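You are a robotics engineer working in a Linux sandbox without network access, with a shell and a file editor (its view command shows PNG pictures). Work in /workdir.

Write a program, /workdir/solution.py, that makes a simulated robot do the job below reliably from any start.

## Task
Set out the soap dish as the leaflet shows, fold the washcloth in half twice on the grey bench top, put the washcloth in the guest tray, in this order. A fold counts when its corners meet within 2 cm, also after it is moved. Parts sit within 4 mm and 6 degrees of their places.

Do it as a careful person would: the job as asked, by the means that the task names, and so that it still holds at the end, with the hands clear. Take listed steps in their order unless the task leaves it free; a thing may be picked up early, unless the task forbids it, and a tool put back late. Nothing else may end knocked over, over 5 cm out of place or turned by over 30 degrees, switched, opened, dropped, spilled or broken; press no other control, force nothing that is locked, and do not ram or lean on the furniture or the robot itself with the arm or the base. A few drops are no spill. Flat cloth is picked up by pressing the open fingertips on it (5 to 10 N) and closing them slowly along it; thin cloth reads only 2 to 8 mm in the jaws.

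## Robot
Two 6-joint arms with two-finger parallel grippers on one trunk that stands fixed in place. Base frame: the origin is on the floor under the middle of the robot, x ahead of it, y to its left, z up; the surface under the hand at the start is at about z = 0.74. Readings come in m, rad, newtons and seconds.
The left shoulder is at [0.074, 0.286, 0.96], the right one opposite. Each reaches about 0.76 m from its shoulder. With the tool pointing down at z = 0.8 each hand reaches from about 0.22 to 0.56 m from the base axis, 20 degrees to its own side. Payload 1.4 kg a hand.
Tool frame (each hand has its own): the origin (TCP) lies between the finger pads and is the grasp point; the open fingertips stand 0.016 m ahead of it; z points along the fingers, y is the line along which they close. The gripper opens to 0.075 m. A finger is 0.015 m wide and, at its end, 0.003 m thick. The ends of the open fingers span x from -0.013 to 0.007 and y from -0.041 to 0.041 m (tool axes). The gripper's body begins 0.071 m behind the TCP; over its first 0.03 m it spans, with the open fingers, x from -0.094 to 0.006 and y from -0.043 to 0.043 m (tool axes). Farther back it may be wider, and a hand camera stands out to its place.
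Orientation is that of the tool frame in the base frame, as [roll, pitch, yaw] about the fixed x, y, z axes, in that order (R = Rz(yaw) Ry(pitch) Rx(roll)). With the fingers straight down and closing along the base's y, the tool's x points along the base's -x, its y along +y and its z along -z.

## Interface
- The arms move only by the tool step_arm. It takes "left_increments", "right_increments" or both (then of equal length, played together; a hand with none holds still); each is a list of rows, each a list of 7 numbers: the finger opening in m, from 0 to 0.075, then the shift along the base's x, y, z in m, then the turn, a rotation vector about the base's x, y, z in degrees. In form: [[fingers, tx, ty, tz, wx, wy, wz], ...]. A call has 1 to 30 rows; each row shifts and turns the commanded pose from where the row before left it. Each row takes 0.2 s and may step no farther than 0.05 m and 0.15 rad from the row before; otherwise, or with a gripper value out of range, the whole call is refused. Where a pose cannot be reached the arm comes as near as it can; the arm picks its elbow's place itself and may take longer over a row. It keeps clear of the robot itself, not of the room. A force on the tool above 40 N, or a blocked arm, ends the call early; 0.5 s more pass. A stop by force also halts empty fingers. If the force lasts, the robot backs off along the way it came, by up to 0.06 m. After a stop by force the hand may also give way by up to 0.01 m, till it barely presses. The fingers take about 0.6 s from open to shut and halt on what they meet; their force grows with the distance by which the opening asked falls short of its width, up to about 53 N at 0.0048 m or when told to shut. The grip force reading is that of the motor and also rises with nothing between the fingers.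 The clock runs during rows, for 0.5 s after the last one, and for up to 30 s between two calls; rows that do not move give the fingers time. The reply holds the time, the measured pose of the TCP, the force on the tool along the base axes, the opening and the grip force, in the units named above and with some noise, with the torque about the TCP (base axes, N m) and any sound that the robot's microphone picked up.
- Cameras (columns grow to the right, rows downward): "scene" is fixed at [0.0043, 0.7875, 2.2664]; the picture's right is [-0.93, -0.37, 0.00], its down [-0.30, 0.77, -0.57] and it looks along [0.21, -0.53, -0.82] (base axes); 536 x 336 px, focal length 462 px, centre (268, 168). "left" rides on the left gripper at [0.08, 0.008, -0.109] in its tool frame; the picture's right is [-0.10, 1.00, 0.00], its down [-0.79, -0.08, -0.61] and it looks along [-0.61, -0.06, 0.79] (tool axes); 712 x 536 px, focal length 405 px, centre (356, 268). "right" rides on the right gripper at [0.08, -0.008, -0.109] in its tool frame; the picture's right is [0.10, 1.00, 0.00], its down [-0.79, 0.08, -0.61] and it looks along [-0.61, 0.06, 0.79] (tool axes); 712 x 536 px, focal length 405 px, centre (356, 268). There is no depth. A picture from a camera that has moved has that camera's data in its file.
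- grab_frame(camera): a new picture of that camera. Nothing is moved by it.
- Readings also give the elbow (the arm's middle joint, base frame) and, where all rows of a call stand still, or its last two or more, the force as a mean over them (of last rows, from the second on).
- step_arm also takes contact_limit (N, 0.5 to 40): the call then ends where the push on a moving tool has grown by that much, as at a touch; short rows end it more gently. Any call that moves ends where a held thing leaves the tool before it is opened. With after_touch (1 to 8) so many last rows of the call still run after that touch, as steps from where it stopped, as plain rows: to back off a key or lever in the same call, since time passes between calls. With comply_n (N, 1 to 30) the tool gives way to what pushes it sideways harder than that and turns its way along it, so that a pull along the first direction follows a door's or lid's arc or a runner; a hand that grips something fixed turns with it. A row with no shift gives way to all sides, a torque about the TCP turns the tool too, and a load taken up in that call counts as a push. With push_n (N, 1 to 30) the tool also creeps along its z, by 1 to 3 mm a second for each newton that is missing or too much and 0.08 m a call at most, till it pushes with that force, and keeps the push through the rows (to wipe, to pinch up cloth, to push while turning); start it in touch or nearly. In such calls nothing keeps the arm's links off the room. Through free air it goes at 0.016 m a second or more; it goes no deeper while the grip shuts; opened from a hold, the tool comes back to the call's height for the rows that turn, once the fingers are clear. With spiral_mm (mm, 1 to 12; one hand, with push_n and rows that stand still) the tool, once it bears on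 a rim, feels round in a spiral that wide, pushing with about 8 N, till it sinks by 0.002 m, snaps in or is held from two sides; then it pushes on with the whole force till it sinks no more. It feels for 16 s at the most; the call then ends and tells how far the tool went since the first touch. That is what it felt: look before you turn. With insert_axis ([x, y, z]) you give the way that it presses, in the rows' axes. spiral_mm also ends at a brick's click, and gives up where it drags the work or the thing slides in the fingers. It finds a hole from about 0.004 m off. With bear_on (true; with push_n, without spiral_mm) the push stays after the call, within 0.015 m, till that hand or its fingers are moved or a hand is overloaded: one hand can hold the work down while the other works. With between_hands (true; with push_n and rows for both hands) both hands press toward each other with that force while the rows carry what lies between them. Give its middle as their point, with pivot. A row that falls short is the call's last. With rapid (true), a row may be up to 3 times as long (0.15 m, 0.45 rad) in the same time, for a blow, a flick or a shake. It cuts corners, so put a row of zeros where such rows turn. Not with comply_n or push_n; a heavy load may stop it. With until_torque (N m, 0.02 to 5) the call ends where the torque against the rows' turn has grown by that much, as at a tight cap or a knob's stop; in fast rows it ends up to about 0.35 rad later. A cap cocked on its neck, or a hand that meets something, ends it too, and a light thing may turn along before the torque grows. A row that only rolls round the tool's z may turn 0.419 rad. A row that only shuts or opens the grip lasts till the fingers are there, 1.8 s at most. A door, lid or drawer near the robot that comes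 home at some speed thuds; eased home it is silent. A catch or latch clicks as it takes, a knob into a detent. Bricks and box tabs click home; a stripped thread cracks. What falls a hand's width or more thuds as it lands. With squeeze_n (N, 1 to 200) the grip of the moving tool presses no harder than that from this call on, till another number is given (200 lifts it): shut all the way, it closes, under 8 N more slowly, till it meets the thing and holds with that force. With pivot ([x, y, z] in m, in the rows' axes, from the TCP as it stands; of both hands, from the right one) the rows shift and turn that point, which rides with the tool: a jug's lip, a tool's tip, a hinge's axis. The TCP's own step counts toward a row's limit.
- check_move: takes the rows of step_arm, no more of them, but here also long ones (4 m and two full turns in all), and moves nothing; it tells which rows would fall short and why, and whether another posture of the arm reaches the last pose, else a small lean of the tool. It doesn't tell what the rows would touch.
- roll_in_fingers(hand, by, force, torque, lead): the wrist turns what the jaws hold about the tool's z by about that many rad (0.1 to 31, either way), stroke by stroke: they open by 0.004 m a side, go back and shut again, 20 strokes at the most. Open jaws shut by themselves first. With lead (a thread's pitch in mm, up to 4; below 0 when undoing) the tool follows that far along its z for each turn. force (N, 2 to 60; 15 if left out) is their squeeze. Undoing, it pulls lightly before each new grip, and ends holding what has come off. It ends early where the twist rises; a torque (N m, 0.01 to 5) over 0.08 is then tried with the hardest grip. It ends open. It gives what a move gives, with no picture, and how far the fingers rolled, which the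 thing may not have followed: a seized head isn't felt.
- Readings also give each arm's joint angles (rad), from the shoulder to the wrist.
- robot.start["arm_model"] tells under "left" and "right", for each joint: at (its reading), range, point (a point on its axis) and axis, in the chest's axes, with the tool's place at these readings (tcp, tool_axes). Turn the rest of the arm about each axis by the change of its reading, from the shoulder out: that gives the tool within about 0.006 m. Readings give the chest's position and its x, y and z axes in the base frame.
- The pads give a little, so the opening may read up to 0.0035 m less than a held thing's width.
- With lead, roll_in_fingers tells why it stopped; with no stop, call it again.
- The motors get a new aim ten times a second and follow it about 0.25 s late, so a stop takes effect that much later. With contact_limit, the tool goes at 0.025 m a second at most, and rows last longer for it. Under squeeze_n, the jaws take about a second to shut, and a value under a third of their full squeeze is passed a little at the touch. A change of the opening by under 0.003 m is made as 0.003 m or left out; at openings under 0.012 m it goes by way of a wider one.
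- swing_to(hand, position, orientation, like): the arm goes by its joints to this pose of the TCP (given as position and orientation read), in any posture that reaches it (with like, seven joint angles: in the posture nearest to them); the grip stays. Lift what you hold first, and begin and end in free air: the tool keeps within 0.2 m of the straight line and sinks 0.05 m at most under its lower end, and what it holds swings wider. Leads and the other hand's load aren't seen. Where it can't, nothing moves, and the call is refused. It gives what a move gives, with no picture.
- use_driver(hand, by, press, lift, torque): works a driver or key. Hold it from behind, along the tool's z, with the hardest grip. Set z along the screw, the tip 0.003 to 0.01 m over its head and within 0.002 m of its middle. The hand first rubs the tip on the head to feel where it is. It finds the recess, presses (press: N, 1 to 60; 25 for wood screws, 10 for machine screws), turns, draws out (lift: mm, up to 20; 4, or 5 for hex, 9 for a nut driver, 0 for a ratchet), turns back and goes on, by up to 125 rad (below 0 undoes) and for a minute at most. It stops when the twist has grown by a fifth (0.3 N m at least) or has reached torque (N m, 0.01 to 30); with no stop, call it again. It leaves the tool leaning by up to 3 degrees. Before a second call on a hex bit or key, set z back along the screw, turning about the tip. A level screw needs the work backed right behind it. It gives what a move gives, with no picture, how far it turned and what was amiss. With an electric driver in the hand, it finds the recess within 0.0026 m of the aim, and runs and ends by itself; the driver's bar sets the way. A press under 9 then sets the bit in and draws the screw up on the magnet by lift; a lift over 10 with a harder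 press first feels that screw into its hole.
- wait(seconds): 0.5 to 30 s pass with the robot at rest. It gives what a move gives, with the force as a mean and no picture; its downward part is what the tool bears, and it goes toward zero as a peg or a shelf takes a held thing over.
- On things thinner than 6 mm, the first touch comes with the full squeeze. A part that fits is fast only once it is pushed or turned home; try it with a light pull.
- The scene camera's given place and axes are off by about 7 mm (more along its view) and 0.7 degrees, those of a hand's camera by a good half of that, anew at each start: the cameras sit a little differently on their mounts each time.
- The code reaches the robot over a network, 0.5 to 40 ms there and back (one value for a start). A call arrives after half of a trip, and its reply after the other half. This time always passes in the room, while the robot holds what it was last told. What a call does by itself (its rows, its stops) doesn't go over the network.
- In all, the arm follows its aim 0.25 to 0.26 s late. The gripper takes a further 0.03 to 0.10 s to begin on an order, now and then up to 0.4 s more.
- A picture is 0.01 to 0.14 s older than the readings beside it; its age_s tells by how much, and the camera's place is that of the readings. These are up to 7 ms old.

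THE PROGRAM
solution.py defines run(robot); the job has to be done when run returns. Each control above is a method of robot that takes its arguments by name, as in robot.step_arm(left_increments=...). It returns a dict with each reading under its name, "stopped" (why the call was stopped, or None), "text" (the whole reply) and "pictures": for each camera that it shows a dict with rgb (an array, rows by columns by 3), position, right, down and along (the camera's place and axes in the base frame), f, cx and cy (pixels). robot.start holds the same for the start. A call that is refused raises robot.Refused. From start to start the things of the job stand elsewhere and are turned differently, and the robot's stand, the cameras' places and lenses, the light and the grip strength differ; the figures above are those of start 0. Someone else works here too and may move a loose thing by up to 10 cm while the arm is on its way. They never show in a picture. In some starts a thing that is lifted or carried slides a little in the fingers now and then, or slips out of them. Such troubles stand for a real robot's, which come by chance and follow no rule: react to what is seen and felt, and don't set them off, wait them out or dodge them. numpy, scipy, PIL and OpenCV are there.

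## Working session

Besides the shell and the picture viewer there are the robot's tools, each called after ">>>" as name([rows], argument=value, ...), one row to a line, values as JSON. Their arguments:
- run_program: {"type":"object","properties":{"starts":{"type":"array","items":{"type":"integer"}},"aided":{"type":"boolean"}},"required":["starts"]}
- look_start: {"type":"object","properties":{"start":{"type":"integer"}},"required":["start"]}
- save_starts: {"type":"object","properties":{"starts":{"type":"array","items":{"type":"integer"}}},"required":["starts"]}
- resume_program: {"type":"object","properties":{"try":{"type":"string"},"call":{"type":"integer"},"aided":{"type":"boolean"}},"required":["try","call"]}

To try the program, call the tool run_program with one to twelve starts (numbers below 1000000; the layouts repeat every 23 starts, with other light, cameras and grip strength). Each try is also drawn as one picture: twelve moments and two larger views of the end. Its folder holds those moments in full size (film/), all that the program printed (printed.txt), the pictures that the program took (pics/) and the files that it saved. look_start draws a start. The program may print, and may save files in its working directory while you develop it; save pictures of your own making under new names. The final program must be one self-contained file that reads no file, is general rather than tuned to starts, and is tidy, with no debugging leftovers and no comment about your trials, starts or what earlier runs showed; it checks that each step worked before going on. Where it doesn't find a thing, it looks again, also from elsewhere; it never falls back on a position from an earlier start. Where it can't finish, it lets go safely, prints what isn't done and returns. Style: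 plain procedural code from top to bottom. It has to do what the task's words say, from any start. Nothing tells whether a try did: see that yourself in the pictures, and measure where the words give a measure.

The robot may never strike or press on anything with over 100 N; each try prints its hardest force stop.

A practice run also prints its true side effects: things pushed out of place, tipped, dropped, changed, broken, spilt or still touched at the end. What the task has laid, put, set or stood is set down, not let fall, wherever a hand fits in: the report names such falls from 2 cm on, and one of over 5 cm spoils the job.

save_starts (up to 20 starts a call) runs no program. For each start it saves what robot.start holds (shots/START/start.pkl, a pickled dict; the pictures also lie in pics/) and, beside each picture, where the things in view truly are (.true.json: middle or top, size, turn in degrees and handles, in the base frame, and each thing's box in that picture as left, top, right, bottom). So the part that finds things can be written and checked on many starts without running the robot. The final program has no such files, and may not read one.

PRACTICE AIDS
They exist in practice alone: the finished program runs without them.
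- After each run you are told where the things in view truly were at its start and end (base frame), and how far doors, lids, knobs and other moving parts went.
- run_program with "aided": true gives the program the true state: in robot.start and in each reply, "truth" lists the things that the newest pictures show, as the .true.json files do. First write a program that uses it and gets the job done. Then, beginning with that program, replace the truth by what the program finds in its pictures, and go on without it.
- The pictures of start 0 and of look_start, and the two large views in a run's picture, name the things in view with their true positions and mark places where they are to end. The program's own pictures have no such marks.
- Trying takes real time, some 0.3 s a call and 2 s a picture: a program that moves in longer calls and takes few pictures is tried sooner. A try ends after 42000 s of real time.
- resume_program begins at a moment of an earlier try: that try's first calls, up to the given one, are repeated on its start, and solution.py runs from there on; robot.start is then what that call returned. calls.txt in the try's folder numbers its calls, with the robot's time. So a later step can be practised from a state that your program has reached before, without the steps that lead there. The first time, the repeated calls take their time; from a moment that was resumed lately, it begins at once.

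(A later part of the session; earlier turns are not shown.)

```bash
cd /workdir; grep -E "plan |seated|STOP|SOUND|corner \[|low corner|slid|found aslant|width|set on bench|lies dish" runs/045_start140/dbg.txt | awk -F'[][]' '$2<=330' | cut -c1-190 | head -70; echo; grep -cE "seated" runs/045_start140/dbg.txt;  grep -E "seated" runs/045_start140/dbg.txt | cut -c1-190
```

```text
[84] plan dish [(9.5, 'right', 25, None), (8.0, 'left', 5, '(0.3600 -0.1000 0.7400 | 45.0)'), (9.6, 'right', 25, '(0.3600 -0.1200 0.7400 | 150.0)')]
[96] width 0.0576
[104] set on bench -0.0011
[106] plan dish [(4.3, 'right', -15, None), (8.2, 'left', 5, '(0.3600 -0.1000 0.7400 | 45.0)'), (7.7, 'right', 5, '(0.3600 -0.1200 0.7400 | 105.0)')]
[117] width 0.0572
[118] STOP stopped in row 5 (right hand): the held thing left the tool; the commanded pose is now the measured one ["right joints allow a turn about the tool's z of: [2.269, -1.92]"]
[130] found aslant dish (0.3575 -0.1024 0.7407 | 45.1) 1.0019
[130] plan dish [(4.4, 'right', -15, None), (8.1, 'left', 5, '(0.3600 -0.1000 0.7400 | 45.0)'), (7.7, 'right', 5, '(0.3600 -0.1200 0.7400 | 105.0)')]
[138] width 0.0572
[142] STOP stopped in row 14 (right hand): the held thing left the tool; the commanded pose is now the measured one ["right joints allow a turn about the tool's z of: [1.222, -2.793]"]
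[153] found aslant dish (0.4422 -0.1008 0.7408 | 0.3) 0.5233
[153] plan dish [(4.6, 'right', -5, None), (9.7, 'left', 25, '(0.3600 -0.1000 0.7400 | 120.0)'), (7.7, 'right', 5, '(0.3600 -0.1200 0.7400 | 105.0)')]
[172] width 0.0000
[181] found aslant dish (0.4384 -0.0537 0.7391 | -0.8) 2.7902
[181] plan dish [(4.6, 'right', -5, None), (8.4, 'left', 15, '(0.3600 -0.1000 0.7400 | 120.0)'), (7.7, 'right', 5, '(0.3600 -0.1200 0.7400 | 105.0)')]
[192] width 0.0623
[199] lies dish [-1.392  -2.1209 48.6561] [ 5.8557 -1.024   0.6079] TRUE [-0.9 -3.3 45. ] yaw 0.0 tilt 6
[211] lies dish [ 2.5072 -0.5018 48.0056] [ 6.4999 -0.0938 -0.2379] TRUE [ 4.  -2.1 45. ] yaw -1.0 tilt 6
[218] lies dish [ 0.2315 -1.0479 29.0501] [ 9.33   -0.1582 -0.0132] TRUE [ 1.3 -3.4 24. ] yaw -1.0 tilt 9
[218] corner [ 1. -1.  0.] 0.1000 [-4.1433  3.9292 20.1573]
[223] lies dish [-5.0074  4.9966 19.7496] [7.8209 4.8888 0.1194] TRUE [-6.2  0.8 12. ] yaw 0.0 tilt 9
[231] lies dish [-6.456   7.0571 11.8615] [7.7129 5.2264 0.2702] TRUE [-7.5  3.5  4. ] yaw 0.0 tilt 10
[231] low corner 3.6698 [6.456  7.0571]
[235] lies dish [-2.2873  4.2697 13.2352] [7.1412 4.049  0.038 ] TRUE [-4.4  1.7  5. ] yaw 0.0 tilt 9
[282] found aslant dish (0.6150 -0.3279 0.7606 | 68.3) 2.3312
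[282] plan dish [(6.2, 'right', -15, None)]
[299] width 0.0605
[305] lies dish [-1.3178 -0.8944 45.6269] [-3.4135 -0.0411 -0.1138] TRUE [ 2.3 -0.7 43. ] yaw -1.0 tilt 3
[317] lies dish [-3.1751 -0.7242 48.4   ] [-3.8372  0.334  -0.1894] TRUE [ 8.2  3.1 46. ] yaw -1.0 tilt 4
[326] lies dish [ 0.945  -1.7744 28.5229] [-4.6584 -0.0486  0.1096] TRUE [ 4.2  4.6 25. ] yaw -1.0 tilt 5
[326] corner [1. 1. 0.] 0.1000 [-4.1433 -3.9292 20.1573]

2
[818] seated dish 2 [0.36 0.44 0.38 0.36 0.38 0.21] [-0.136   3.6356  8.6988] [ 1.7176 -0.3283  3.0169] TRUE [-0.3  2.5  4. ] yaw 0.0 tilt 9
[921] seated dish 1 [0.45 0.59 0.47 0.51 0.34 0.33] [ 4.0213 -0.8191  6.5632] [ 0.6742  0.276  -0.9155] TRUE [ 0.  -0.7  0. ] yaw -2.0 tilt 12
```

```bash
cd /workdir; grep -E "plan |seated|STOP|SOUND|slid|found aslant|width|set on bench|lies rest|CHECKPOINT" runs/045_start143/dbg.txt | awk -F'[][]' '$2<=495' | cut -c1-190 | head -90; diff <(sed -n '/^def side_grip/,/^def slide/p;/^def path_onto_bench/,/^# ---/p' src_before_042/50_cloth.py) <(sed -n '/^def side_grip/,/^def slide/p;/^def path_onto_bench/,/^# ---/p' src/50_cloth.py); ls -d src_before*
```

```text
[84] CHECKPOINT survey call 84 cpu 25.5197
[84] plan dish [(inf, 'right', -20, None), (4.0, 'left', 5, '(0.3000 0.0000 0.7400 | 90.0)'), (inf, 'right', -20, '(0.3000 -0.0600 0.7400 | 0.0)')]
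[95] width 0.0574
[102] set on bench 0.0003
[104] plan dish [(0.2, 'right', 5, None)]
[113] width 0.0574
[147] seated dish 2 [0.84 0.57 0.84 0.67 0.62 0.6 ] [0.5892 0.2266 0.4735] [-0.3245  0.3429  0.1868] TRUE [ 1.  -0.8  0. ] yaw 0.0 tilt 0
[148] CHECKPOINT dish call 148 cpu 30.5913
[148] plan rest [(inf, 'right', -20, None), (6.8, 'left', 30, '(0.3000 0.0000 0.7400 | 75.0)'), (inf, 'right', -20, '(0.3000 -0.0400 0.7400 | 0.0)')]
[161] width 0.0463
[162] STOP stopped in row 5 (left hand): the held thing left the tool; the commanded pose is now the measured one ["left joints allow a turn about the tool's z of: [1.396, -2.618]"]
[174] plan rest [(inf, 'right', -20, None), (6.8, 'left', 30, '(0.3000 0.0000 0.7400 | 75.0)'), (inf, 'right', -20, '(0.3000 -0.0400 0.7400 | 0.0)')]
[185] width 0.0466
[192] set on bench -0.0003
[194] plan rest [(0.2, 'right', 5, None)]
[210] width 0.0466
[216] lies rest [ 0.4097  2.5488 47.4162] [ 0.1758 -0.7074  0.2342] TRUE [ 1.3  2.3 48. ] yaw 0.0 tilt 0
[219] lies rest [ 1.8011  0.0322 32.968 ] [-0.2114 -1.5603 -0.2758] TRUE [ 2.  -0.6 33. ] yaw -1.0 tilt 1
[223] lies rest [ 1.0416 -0.378  17.248 ] [-0.1767  0.4322  0.1154] TRUE [-0.7 -2.3 16. ] yaw -1.0 tilt 2
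[226] lies rest [ 0.1387 -0.515  16.8109] [-0.3016  1.7732 -0.3053] TRUE [-1.6 -2.5 16. ] yaw -1.0 tilt 2
[236] lies rest [ 0.5648 -1.9149 10.4108] [-1.5194  0.5316 -0.5351] TRUE [-0.2 -4.2 12. ] yaw -1.0 tilt 3
[239] lies rest [ 0.7379 -1.4486 10.526 ] [-2.0486  0.4886 -0.4273] TRUE [-0.2 -4.2 12. ] yaw -1.0 tilt 3
[242] lies rest [-0.2114 -1.7031 10.7705] [-2.1417  0.9294 -0.2519] TRUE [-0.2 -4.2 12. ] yaw -1.0 tilt 3
[245] lies rest [-0.5465 -1.6752 10.9132] [-1.9341  1.0179  0.0038] TRUE [-0.2 -4.2 12. ] yaw 0.0 tilt 3
[248] lies rest [-0.9662 -1.459  11.0053] [-1.9177  0.9782 -0.0477] TRUE [-0.2 -4.2 12. ] yaw 0.0 tilt 3
[256] seated rest 2 [0.38 0.32 0.28 0.34 0.25 0.58] [-1.6688 -4.4707  6.6642] [-18.0106   0.7245  -0.3932] TRUE [-0.7 -2.3  0. ] yaw -1.0 tilt 18
[256] plan rest [(0.2, 'right', 5, None)]
[265] width 0.0499
[271] lies rest [ 3.5626  5.351  50.2533] [ 1.7884  0.2415 -0.3606] TRUE [ 2.7  4.8 49. ] yaw 0.0 tilt 3
[276] lies rest [-1.0743  0.0182 30.718 ] [ 1.1167 -0.8582 -0.4793] TRUE [-1.4  0.7 28. ] yaw 0.0 tilt 1
[282] lies rest [-0.6147 -0.1603 17.2272] [-0.7745  1.0883 -0.0648] TRUE [-3.1 -0.8 16. ] yaw 0.0 tilt 1
[289] lies rest [-2.9388  4.727   6.5636] [-0.1646  1.0306 -0.1643] TRUE [-3.3  0.2  8. ] yaw 0.0 tilt 0
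[292] lies rest [-3.1632  4.7171  6.6918] [-0.597   1.27   -0.1756] TRUE [-3.1 -0.8  8. ] yaw 0.0 tilt 0
[295] lies rest [-2.8145  4.8377  6.1449] [-0.6333  1.0606 -0.252 ] TRUE [-3.1 -0.8  8. ] yaw 0.0 tilt 1
[298] lies rest [-2.9517  4.9915  6.4955] [-0.567   1.3553 -0.0865] TRUE [-3.1 -0.8  7. ] yaw 1.0 tilt 1
[301] lies rest [-1.7937 -0.6671  6.6314] [-1.9883  1.8729  0.1605] TRUE [-1.6 -6.6  7. ] yaw 1.0 tilt 2
[309] seated rest 2 [0.18 0.31 0.19 0.2  0.19 0.24] [-3.3617 -1.7726 12.5781] [0.6088 1.1951 0.6738] TRUE [ -2.1 -12.9   8. ] yaw 3.0 tilt 0
[309] plan rest [(0.2, 'right', 5, None)]
[318] width 0.0571
[326] seated rest 2 [0.14 0.28 0.22 0.21 0.16 0.26] [-3.3516 -1.1067 12.1525] [0.6891 0.9715 1.0014] TRUE [ -2.4 -12.    8. ] yaw 3.0 tilt 0
[344] found aslant rest (0.3883 -0.1458 0.7556 | 78.2) 2.9613
[344] plan rest [(0.2, 'right', 5, None)]
[353] width 0.0571
[361] seated rest 2 [0.11 0.3  0.19 0.18 0.22 0.29] [-3.2487 -1.467  12.3961] [0.3679 0.8683 0.6592] TRUE [ -2.4 -12.    8. ] yaw 3.0 tilt 0
[377] found aslant rest (0.3875 -0.1475 0.7595 | 78.9) 11.6367
[377] plan rest [(0.3, 'right', 5, None)]
[387] width 0.0571
[396] seated rest 2 [0.2  0.17 0.18 0.26 0.2  0.37] [-2.2352 -5.5077  6.3028] [-17.4792   1.4074  -0.0889] TRUE [ -1.2 -12.7   1. ] yaw 0.0 tilt 11
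[396] plan rest [(0.2, 'right', 5, None)]
[404] width 0.0506
[410] lies rest [-3.3709  1.4416 51.1739] [ 0.1626 -0.7759 -0.0076] TRUE [ 2.7  0.7 43. ] yaw 0.0 tilt 9
[413] lies rest [ 1.1868  0.1898 29.655 ] [ 0.0902 -0.2992  0.053 ] TRUE [ 5.4 -1.8 22. ] yaw 0.0 tilt 9
[418] lies rest [-0.5352 -0.8569 17.9555] [-0.2428 -0.1708 -0.0389] TRUE [ 4.4 -2.   9. ] yaw 0.0 tilt 8
[421] lies rest [-0.1644  5.2203 17.3859] [ 0.0068 -0.1799 -0.0783] TRUE [ 3.2 -1.3  9. ] yaw 0.0 tilt 8
[424] lies rest [-0.4375  5.4158 17.127 ] [-0.9708 -0.1434  0.07  ] TRUE [ 3.9 -4.2 10. ] yaw 0.0 tilt 8
[427] lies rest [-0.0445  0.312  17.671 ] [-2.2703  0.0305  0.0464] TRUE [ 4.2 -9.3 11. ] yaw 0.0 tilt 6
[435] lies rest [ 2.9809 -0.783   8.5527] [0.0418 1.2573 0.4613] TRUE [  4.4 -10.3   8. ] yaw 0.0 tilt 1
[438] lies rest [ 2.4123 -0.7066  8.7968] [0.1584 1.5169 0.6251] TRUE [  4.4 -10.3   8. ] yaw 0.0 tilt 0
[442] lies rest [ 0.7946 -0.7081  8.502 ] [0.1318 1.6855 0.1831] TRUE [  4.4 -10.3   8. ] yaw 0.0 tilt 0
[450] seated rest 2 [0.29 0.33 0.3  0.36 0.28 0.29] [-1.6974 -2.224   9.9113] [-0.3792  8.3877 -0.1095] TRUE [  0.5 -15.4   8. ] yaw -2.0 tilt 0
[450] plan rest [(0.2, 'right', 5, None)]
[462] width 0.0516
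[468] lies rest [-4.1184  0.2082 48.3159] [ 1.4106 -0.6917  1.1668] TRUE [ 6.4 -1.5 45. ] yaw 0.0 tilt 12
[473] lies rest [-0.6853 -0.0032 29.7876] [-0.033  -0.3138  0.1702] TRUE [ 9.5 -1.8 27. ] yaw -1.0 tilt 10
[477] lies rest [-0.0557  0.0201 17.2508] [-0.0429 -0.3108  0.1129] TRUE [10.5 -1.5 15. ] yaw -1.0 tilt 10
[485] lies rest [-0.3374  1.1046  6.7533] [ 0.2843  0.199  -0.2311] TRUE [10.5 -1.5  5. ] yaw -1.0 tilt 10
[493] seated rest 2 [0.19 0.28 0.38 0.18 0.14 0.12] [10.3224 -1.7656  6.0461] [-0.3527 -8.6043 -0.4083] TRUE [ 8.8 -3.   0. ] yaw 0.0 tilt 5
[494] CHECKPOINT parts call 494 cpu 71.1317
3c3
<     return [(length + 0.085, length + 0.022), (length + 0.06, length - 0.008), (length, length - 0.032),
---
>     return [(length + 0.1, length + 0.038), (length + 0.06, length - 0.004), (length, length - 0.032),
12c12
<     point = box["corners"][[2, 3] if hand == "left" else [0, 1]].mean(0) + axes @ [0.0046, -side * 0.02, 0]
---
>     point = box["corners"][[2, 3] if hand == "left" else [0, 1]].mean(0) + axes @ [0.008 - side * 0.0013, -side * 0.02, 0]
38c38
<     glide([shifted(poses, (length + 0.025) * UP)])
---
>     glide([shifted(poses, (length + 0.038) * UP)])
src_before_031
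src_before_032
src_before_041
src_before_042
src_before_043
src_before_044
src_before_045
```

```bash
cd /workdir; ls; wc -l src/*.py
```

```text
__pycache__
dev
pics
runs
shots
solution.py
src
src_before_031
src_before_032
src_before_041
src_before_042
src_before_043
src_before_044
src_before_045
start0
view
   423 src/10_arm.py
   483 src/20_see.py
   183 src/30_survey.py
   553 src/40_parts.py
   816 src/50_cloth.py
    55 src/60_job.py
  2513 total
```

```bash
cd /workdir; cat src/10_arm.py
```

```text
"""Sets out the soap dish, folds the washcloth in half twice and lays it in the guest tray.

The arms' readings are some degrees off, so both arms are first calibrated on pictures of the
tray. Every thing is then measured again from close by before it is taken or set down, and each
step is checked in a new picture. Lengths are in m, angles in rad, places in the base frame.
"""
from itertools import permutations, product

import cv2
import numpy as np
from scipy import ndimage
from scipy.optimize import least_squares
from scipy.spatial.distance import cdist
from scipy.spatial.transform import Rotation

HANDS = ("left", "right")
OTHER = {"left": "right", "right": "left"}
BENCH_Z = 0.74
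UP = np.array([0.0, 0.0, 1.0])
LEVEL = np.eye(3)
DEG = np.pi / 180

ROBOT = {}    # the link to the robot and its last reply
ARM = {}      # by hand: model, calibration and state of the command
THINGS = {}   # by name: where the thing was last measured
MARKS = {}    # by name: the things that haven't been moved since, as landmarks
SIGHTS = []   # measurements of landmarks, for the calibration
BENCH = {}    # the bench top's front and left edges
ASKEW = {}    # by name: how a seated part lies off its place, in the tray's axes


# ------------------------------------------------------------------ geometry

def turn(vector):
    return cv2.Rodrigues(np.asarray(vector, float))[0]


def turn_of(matrix):
    return Rotation.from_matrix(matrix).as_rotvec()


def yaw_matrix(yaw):
    return turn([0, 0, yaw])


def yaw_of(matrix):
    return np.arctan2(matrix[1, 0], matrix[0, 0])


def wrap(angle, period=2 * np.pi):
    return (angle + period / 2) % period - period / 2


def unit(vector):
    return vector / (np.linalg.norm(vector, axis=-1, keepdims=True) + 1e-12)


def heading(yaw):
    return np.array([np.cos(yaw), np.sin(yaw), 0.0])


def compose(a, b):
    """Poses are pairs of a position and a rotation matrix."""
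    return a[0] + a[1] @ b[0], a[1] @ b[1]


def inverse(a):
    return -a[1].T @ a[0], a[1].T


def flat_pose(x, y, z, yaw):
    return np.array([x, y, z], float), yaw_matrix(yaw)


def apart(a, b, lever=0.06):
    """The distance of two poses, with their turn counted at this lever."""
    return np.linalg.norm(np.r_[a[0] - b[0], lever * turn_of(a[1] @ b[1].T)])


def raised(pose, height):
    return pose[0] + height * UP, pose[1]


def tipped(pose, way, tilt):
    """The fingertips' pose with the fingers tipped so that they point along way."""
    return pose[0], turn(np.cross(way, UP) * tilt) @ pose[1]


# ------------------------------------------------------------------ the arms

JOINTS = [0, 1, 3, 4, 5, 6]
UPRIGHT = np.array([0, 0, 1, 1, 1, 0]) * np.pi / 2
DOWN = np.diag([-1.0, 1.0, -1.0])
TIP = np.array([-0.001, 0.0, 0.016])   # between the fingertips, in the tool frame
OPEN = 0.075
FRICTION = np.array([0.0055, 0.021, 0.016, 0.010, 0.009, 0.010])   # how far a joint trails
STIFFNESS = np.array([80.0, 80.0, 80.0, 10.0, 10.0, 10.0])         # of the joints, in N m/rad

# Spread of an arm's errors: joint zeros, shift and tilt of its base, shift and turn of its hand, sag.
ERROR_SPREAD = np.r_[np.array([1, 1.5, 1.5, 3, 3, 3]) * DEG, [0.008] * 3, [0.6 * DEG] * 2,
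                     [0.003] * 3, [1.5 * DEG] * 3, [0.02] * 2]


def tool_axes(yaw, lean=0.0, side=0.0):
    """Fingers down and closing across the heading yaw; lean tips them towards that heading."""
    return yaw_matrix(yaw) @ turn([side, 0, 0]) @ turn([0, -lean, 0]) @ DOWN


def chain(hand, q):
    """The model's TCP pose at these joint angles, with a point and the axis of each joint."""
    arm = ARM[hand]
    pose, points, axes = (np.zeros(3), np.eye(3)), [], []
    for point, axis, angle in zip(arm["point"], arm["axis"], q - arm["at"]):
        points.append(pose[0] + pose[1] @ point)
        axes.append(pose[1] @ axis)
        step = turn(axis * angle)
        pose = compose(pose, (point - step @ point, step))
    return compose(pose, arm["tcp"]), np.array(points), np.array(axes)


def model_joints(hand, positions, axes):
    """Joint angles that give these TCP poses in the model; a stretched arm where too far."""
    tcp, points, joint_axes = ARM[hand]["upright"]
    wrist = np.array([points[3, 0], points[3, 1], points[4, 2]])
    fore = points[3] - points[2]
    upper, lower = np.linalg.norm(points[2] - points[1]), np.linalg.norm(fore)
    w = positions + axes @ (DOWN.T @ (wrist - tcp[0])) - np.r_[points[0, :2], points[1, 2]]
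    swing = np.arctan2(w[:, 1], w[:, 0])
    local = Rotation.from_rotvec(np.outer(-swing, UP)).as_matrix() @ axes @ DOWN.T
    pitch = np.arctan2(local[:, 0, 2], local[:, 2, 2])
    tilt = -np.arcsin(np.clip(local[:, 1, 2], -1, 1))
    roll = np.arctan2(local[:, 1, 0], local[:, 1, 1])
    drop = points[3, 2] - wrist[2]
    out = np.hypot(w[:, 0], w[:, 1]) - (points[1, 0] - points[0, 0]) + drop * np.sin(pitch)
    high = w[:, 2] + drop * np.cos(pitch)
    bend = np.arccos(np.clip((out ** 2 + high ** 2 - upper ** 2 - lower ** 2) / (2 * upper * lower), -1, 1))
    shoulder = np.arctan2(out, high) - np.arctan2(lower * np.sin(bend), upper + lower * np.cos(bend))
    elbow = bend - np.arctan2(fore[0], fore[2])
    return UPRIGHT + np.c_[swing * np.sign(joint_axes[0, 2]), shoulder, elbow, pitch - shoulder - elbow,
                           tilt * np.sign(joint_axes[4, 0]), roll * np.sign(joint_axes[5, 2])]


def sag_levers(q):
    """Rough level distance of the wrist from the shoulder and from the elbow."""
    fore = 0.25 * np.sin(q[..., 1] + q[..., 2] - 0.24)
    return np.stack([0.26 * np.sin(q[..., 1]) + fore - 0.35, fore - 0.2], -1)


def error_frames(hand):
    error, shoulder = ARM[hand]["error"], ARM[hand]["upright"][1][1]
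    tilt = turn([error[9], error[10], 0])
    return (shoulder - tilt @ shoulder + error[6:9], tilt), (TIP + error[11:14], turn(error[14:17]))


def tip_pose(hand, q, with_twists=False):
    """Calibrated pose of the fingertips; on request also its twist for each of the arm's errors."""
    error, levers = ARM[hand]["error"], sag_levers(q)
    base, mount = error_frames(hand)
    tcp, points, axes = chain(hand, q + error[:6] + np.r_[0, error[17:] * levers, 0, 0, 0])
    pose = compose(compose(base, tcp), mount)
    if not with_twists:
        return pose
    joints = np.c_[np.cross(axes, pose[0] - base[0] - points @ base[1].T), axes]
    level, none = np.eye(3)[:2], np.zeros((3, 3))
    return pose, np.r_[joints, np.c_[np.eye(3), none], np.c_[np.cross(level, pose[0] - points[1]), level],
                       np.c_[pose[1].T, none], np.c_[none, pose[1].T], joints[1:3] * levers[:, None]].T


def joints_for(hand, poses):
    """Joint readings that put the fingertips at these poses, and how much room the joints have left."""
    error = ARM[hand]["error"]
    base, mount = (inverse(frame) for frame in error_frames(hand))
    positions, axes = np.array([p[0] for p in poses]), np.array([p[1] for p in poses])
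    q = model_joints(hand, (positions + axes @ mount[0]) @ base[1].T + base[0], base[1] @ axes @ mount[1])
    q -= error[:6]
    q[:, 1:3] -= error[17:] * sag_levers(q)
    low, high = ARM[hand]["range"].T
    return np.clip(q, low, high), np.minimum(q - low, high - q).min(1)


def in_reach(hand, poses, room=0.03):
    return joints_for(hand, poses)[1].min() > room


def camera_room(hand, poses):
    """How far the hand's camera keeps ahead of the robot's own stand at these poses."""
    return np.array([position[0] + axes[0] @ ARM[hand]["camera"][0] for position, axes in poses]) - 0.21


def hand_pose(hand):
    return tip_pose(hand, ARM[hand]["q"])


def read_tcp(reply, hand):
    return (np.array(reply[hand + "_position"]),
            Rotation.from_euler("xyz", reply[hand + "_orientation"]).as_matrix())


def take_reading(reply):
    ROBOT["reply"] = reply
    for hand in HANDS:
        arm, (position, axes) = ARM[hand], read_tcp(reply, hand)
        q = model_joints(hand, position[None], axes[None])[0]
        arm.update(lead=arm["lead"] + arm.get("q", q) - q, q=q, width=reply[hand + "_grip_width"])


def camera_pose(picture):
    axes = np.array([picture["right"], picture["down"], picture["along"]], float).T
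    return np.array(picture["position"], float), Rotation.from_matrix(axes).as_matrix()


def set_up(robot):
    ROBOT["link"] = robot
    for store in (THINGS, MARKS, SIGHTS, BENCH):
        store.clear()
    ASKEW.update({name: np.zeros(6) for name in PARTS})
    start = robot.start
    chest = np.array(start["chest position"])
    for hand in HANDS:
        model = start["arm_model"][hand]
        limits = np.array(model["range"])[JOINTS] + np.outer(FRICTION + 0.012, [1, -1])
        limits[2, 0] = 0.69   # the elbow stays bent, since a stretched arm is hard to steer
        tips = compose(read_tcp(start, hand), (TIP, np.eye(3)))
        ARM[hand] = {
            "at": np.array(model["at"])[JOINTS], "range": limits,
            "point": np.array(model["point"])[JOINTS] + chest, "axis": unit(np.array(model["axis"])[JOINTS]),
            "tcp": (np.array(model["tcp"]) + chest, Rotation.from_matrix(np.array(model["tool_axes"]).T).as_matrix()),
            "camera": compose(inverse(tips), camera_pose(start["pictures"][hand])),
            "error": np.zeros(len(ERROR_SPREAD)), "grip": OPEN}
        forget_lead(hand)
        ARM[hand]["upright"] = chain(hand, UPRIGHT)
    take_reading(start)


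# ------------------------------------------------------------------ moving

def forget_lead(hand):
    """After a stop the command stands about at the reading, until the joints show how they trail it."""
    ARM[hand].update(lead=np.zeros(6), bias=np.zeros(6), unsure=np.ones(6, bool))


def send(rows, **options):
    """Plays rows for one or both hands and tells whether they ran in full."""
    count = len(next(iter(rows.values())))
    for first in range(0, count, 30):
        lists = {hand + "_increments": np.asarray(part[first:first + 30], float).tolist()
                 for hand, part in rows.items()}
        reply = ROBOT["link"].step_arm(**lists, **options)
        take_reading(reply)
        if reply["stopped"] or "out of reach" in reply["text"]:
            for hand in rows:
                forget_lead(hand)
            return False
    return True


def still_rows(openings):
    return [[opening, 0, 0, 0, 0, 0, 0] for opening in openings]


def rows_along(hand, commands):
    """Rows that take the hand's command through these joint angles."""
    arm = ARM[hand]
    poses = [chain(hand, q)[0] for q in [arm["q"] + arm["lead"], *commands]]
    return np.array([np.r_[arm["grip"], b[0] - a[0], turn_of(b[1] @ a[1].T) / DEG] for a, b in zip(poses, poses[1:])])


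def send_commands(commands, rest=1, **options):
    rows = {hand: rows_along(hand, path) for hand, path in commands.items()}
    sizes = np.max([np.maximum(np.linalg.norm(r[:, 1:4], axis=1) / 0.049, np.linalg.norm(r[:, 4:], axis=1) / 8.4)
                    for r in rows.values()], axis=0)
    pieces = sizes.astype(int) + 1
    for hand, part in rows.items():
        part[:, 1:] /= pieces[:, None]
        rows[hand] = list(np.repeat(part, pieces, axis=0)) + still_rows([ARM[hand]["grip"]] * rest)
    if not send(rows, **options):
        return False
    for hand, path in commands.items():
        ARM[hand]["lead"] = path[-1] - ARM[hand]["q"]
    return True


def follow(paths, touching=False, push=0.0, rest=1, **options):
    """Takes the joints along these paths. Each command leads its joint by what friction holds back,
    and by as much more as presses the fingertips down with the force push."""
    commands, ways, biases, before = {}, {}, {}, {hand: ARM[hand]["q"] for hand in paths}
    for hand, path in paths.items():
        aim, lead, way = ARM[hand]["q"], ARM[hand]["lead"] - ARM[hand]["bias"], np.zeros(6)
        biases[hand] = -push * tip_pose(hand, path[-1], True)[1][2, :6] / STIFFNESS
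        commands[hand] = []
        for q in path:
            moves = abs(q - aim) > 0.0015
            way = np.where(moves, np.sign(q - aim), way)
            pull = np.clip(way * lead, 0.85 * FRICTION, 2.5 * FRICTION) if len(path) == 1 else FRICTION
            lead = np.where(moves, way * pull, lead)
            aim = np.where(moves, q, aim)
            commands[hand].append(aim + lead + biases[hand])
        ways[hand] = way
    if not send_commands(commands, rest, **options):
        return False
    for hand in paths:
        arm = ARM[hand]
        arm["bias"] = biases[hand]
        if not touching and not push:
            gone = abs(arm["q"] - before[hand]) * (ways[hand] != 0)
            trust = (gone > 0.004) * np.where(arm["unsure"], 1.0, np.where(gone > 0.1, 0.6, 0.2))
            arm["lead"] += trust * (ways[hand] * FRICTION - arm["lead"])
            arm["unsure"] &= trust == 0
    return True


def eased(count):
    """Fractions of a move that starts briskly and ends gently."""
    share = np.arange(1, count + 1) / count
    return np.sin(share * np.pi / 2) if count > 2 else share


def between(a, b, share):
    return a[0] + share * (b[0] - a[0]), turn(share * turn_of(b[1] @ a[1].T)) @ a[1]


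def move(targets, step=0.025, within=None, **options):
    """Moves the fingertips in straight lines; with within, goes on until they are that near."""
    starts = {hand: hand_pose(hand) for hand in targets}
    count = 1 + int(max(max(np.linalg.norm(pose[0] - starts[hand][0]) / step,
                            np.linalg.norm(turn_of(pose[1] @ starts[hand][1].T)) / 0.1)
                        for hand, pose in targets.items()))
    done = follow({hand: joints_for(hand, [between(starts[hand], pose, s) for s in eased(count)])[0]
                   for hand, pose in targets.items()}, **options)
    for hand, pose in targets.items() if within else ():
        settle(hand, pose, within)
    return done


def miss(hand, pose):
    return apart(hand_pose(hand), pose)


def nudge(hand, point, shift, yaw=0.0):
    """Shifts a point that rides with the hand by a little, and turns it. The wrist sticks least, so it does
    the work; the shoulder joins in only to change the height."""
    pose, twists = tip_pose(hand, ARM[hand]["q"], True)
    speeds = np.r_[twists[:3, :6] + np.cross(twists[3:, :6].T, point - pose[0]).T, twists[5:, :6]]
    aims, joints = ([0, 1, 2, 3], [1, 3, 4, 5]) if shift[2] else ([0, 1, 3], [3, 4, 5])
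    q, (low, high) = ARM[hand]["q"].copy(), ARM[hand]["range"].T
    q[joints] += np.linalg.solve(speeds[np.ix_(aims, joints)], np.r_[shift, yaw][aims])
    if (q < low - 0.005).any() or (q > high + 0.005).any():
        q = joints_for(hand, [(pose[0] + shift, yaw_matrix(yaw) @ pose[1])])[0][0]
    return follow({hand: [np.clip(q, low, high)]})


def settle(hand, pose, within):
    """Makes up for what the fingertips still miss of a pose near by, till they are about this near to it."""
    for slack in within * np.array([1, 1, 1, 1.3, 1.7, 2.5]):
        now = hand_pose(hand)
        shift, twist = pose[0] - now[0], turn_of(pose[1] @ now[1].T)
        if np.linalg.norm(shift) > 0.016 or np.linalg.norm(twist[:2]) > 25 * slack:
            follow({hand: joints_for(hand, [pose])[0]})
        elif np.linalg.norm([*shift, 0.04 * twist[2]]) > slack:
            nudge(hand, now[0], shift * [1, 1, abs(shift[2]) > 0.7 * slack], twist[2])
        else:
            break


def press(hands, force):
    """Lowers the fingertips onto what is just beneath them, and presses with this force."""
    for _ in range(5):
        before = {hand: hand_pose(hand) for hand in hands}
        follow({hand: joints_for(hand, [raised(before[hand], -0.001)])[0] for hand in hands}, push=force, rest=0)
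        if all(before[hand][0][2] - hand_pose(hand)[0][2] < 0.0015 for hand in hands):
            break


def travel(hand, pose, height=0.0):
    """Goes to a pose by the joints; on the way the fingertips keep above height and both ends."""
    for _ in range(3):
        now, width = hand_pose(hand), ARM[hand]["width"]
        far = np.linalg.norm((pose[0] - now[0])[:2]) > 0.03 or np.linalg.norm(turn_of(pose[1] @ now[1].T)) > 0.4
        floor = max(min(now[0][2], pose[0][2]), height if far else 0.0)
        stops = [ARM[hand]["q"]] + [lifted_joints(hand, end, floor) for end in (now, pose)]
        stops.append(joints_for(hand, [pose])[0][0])
        path = []
        for leg, (a, b) in enumerate(zip(stops, stops[1:])):
            size = np.max(abs(b - a) / [0.08, 0.08, 0.1, 0.12, 0.12, 0.13])
            for share in eased(int(size * 1.3) + 2) if size > 0.02 else ():
                q = a + share * (b - a)
                path.append(lifted_joints(hand, tip_pose(hand, q), floor) if leg == 1 else q)
        if not path or follow({hand: path}, rest=2):
            return True
        if ARM[hand]["grip"] == 0 and ARM[hand]["width"] < 0.7 * width:
            break   # what it held is gone
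    return False


def lifted_joints(hand, pose, floor=0.0):
    """Joint angles for this pose, raised to floor if lower. The tool tips outwards to spare the arm,
    and stays short of a place that is too far even so."""
    position = np.r_[pose[0][:2], max(pose[0][2], floor)]
    away, tips = unit((position - ARM[hand]["point"][0]) * [1, 1, 0]), np.arange(0, 1.2, 0.01)
    axes = Rotation.from_rotvec(np.outer(tips, np.cross(away, UP))).as_matrix() @ pose[1]
    for short in np.arange(0, 0.3, 0.01):
        q, room = joints_for(hand, [(position - short * away, tool) for tool in axes])
        stretched = q[:, 2] <= ARM[hand]["range"][2, 0]
        if not stretched.all():
            break
    return q[np.argmin(tips + 20 * np.maximum(-room, 0) + np.maximum(0.85 - q[:, 2], 0) + 100 * stretched)]


def set_grip(hand, opening, rows=4, **options):
    ARM[hand]["grip"] = opening
    return any(send({hand: still_rows([opening] * rows)}, **options) for _ in range(3))


def back_off(hand, height=0.05):
    move({hand: tip_pose(hand, lifted_joints(hand, raised(hand_pose(hand), height)))}, 0.012)


def park(hand):
    """Takes the arm out to its own side, clear of the other one."""
    yaw = (0.35 if hand == "left" else -0.35)
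    pose = np.r_[ARM[hand]["point"][0][:2], 0.98] + 0.22 * heading(yaw), tool_axes(yaw, 5 * DEG)
    if np.linalg.norm(hand_pose(hand)[0] - pose[0]) > 0.04:
        travel(hand, pose, 0.87)
```

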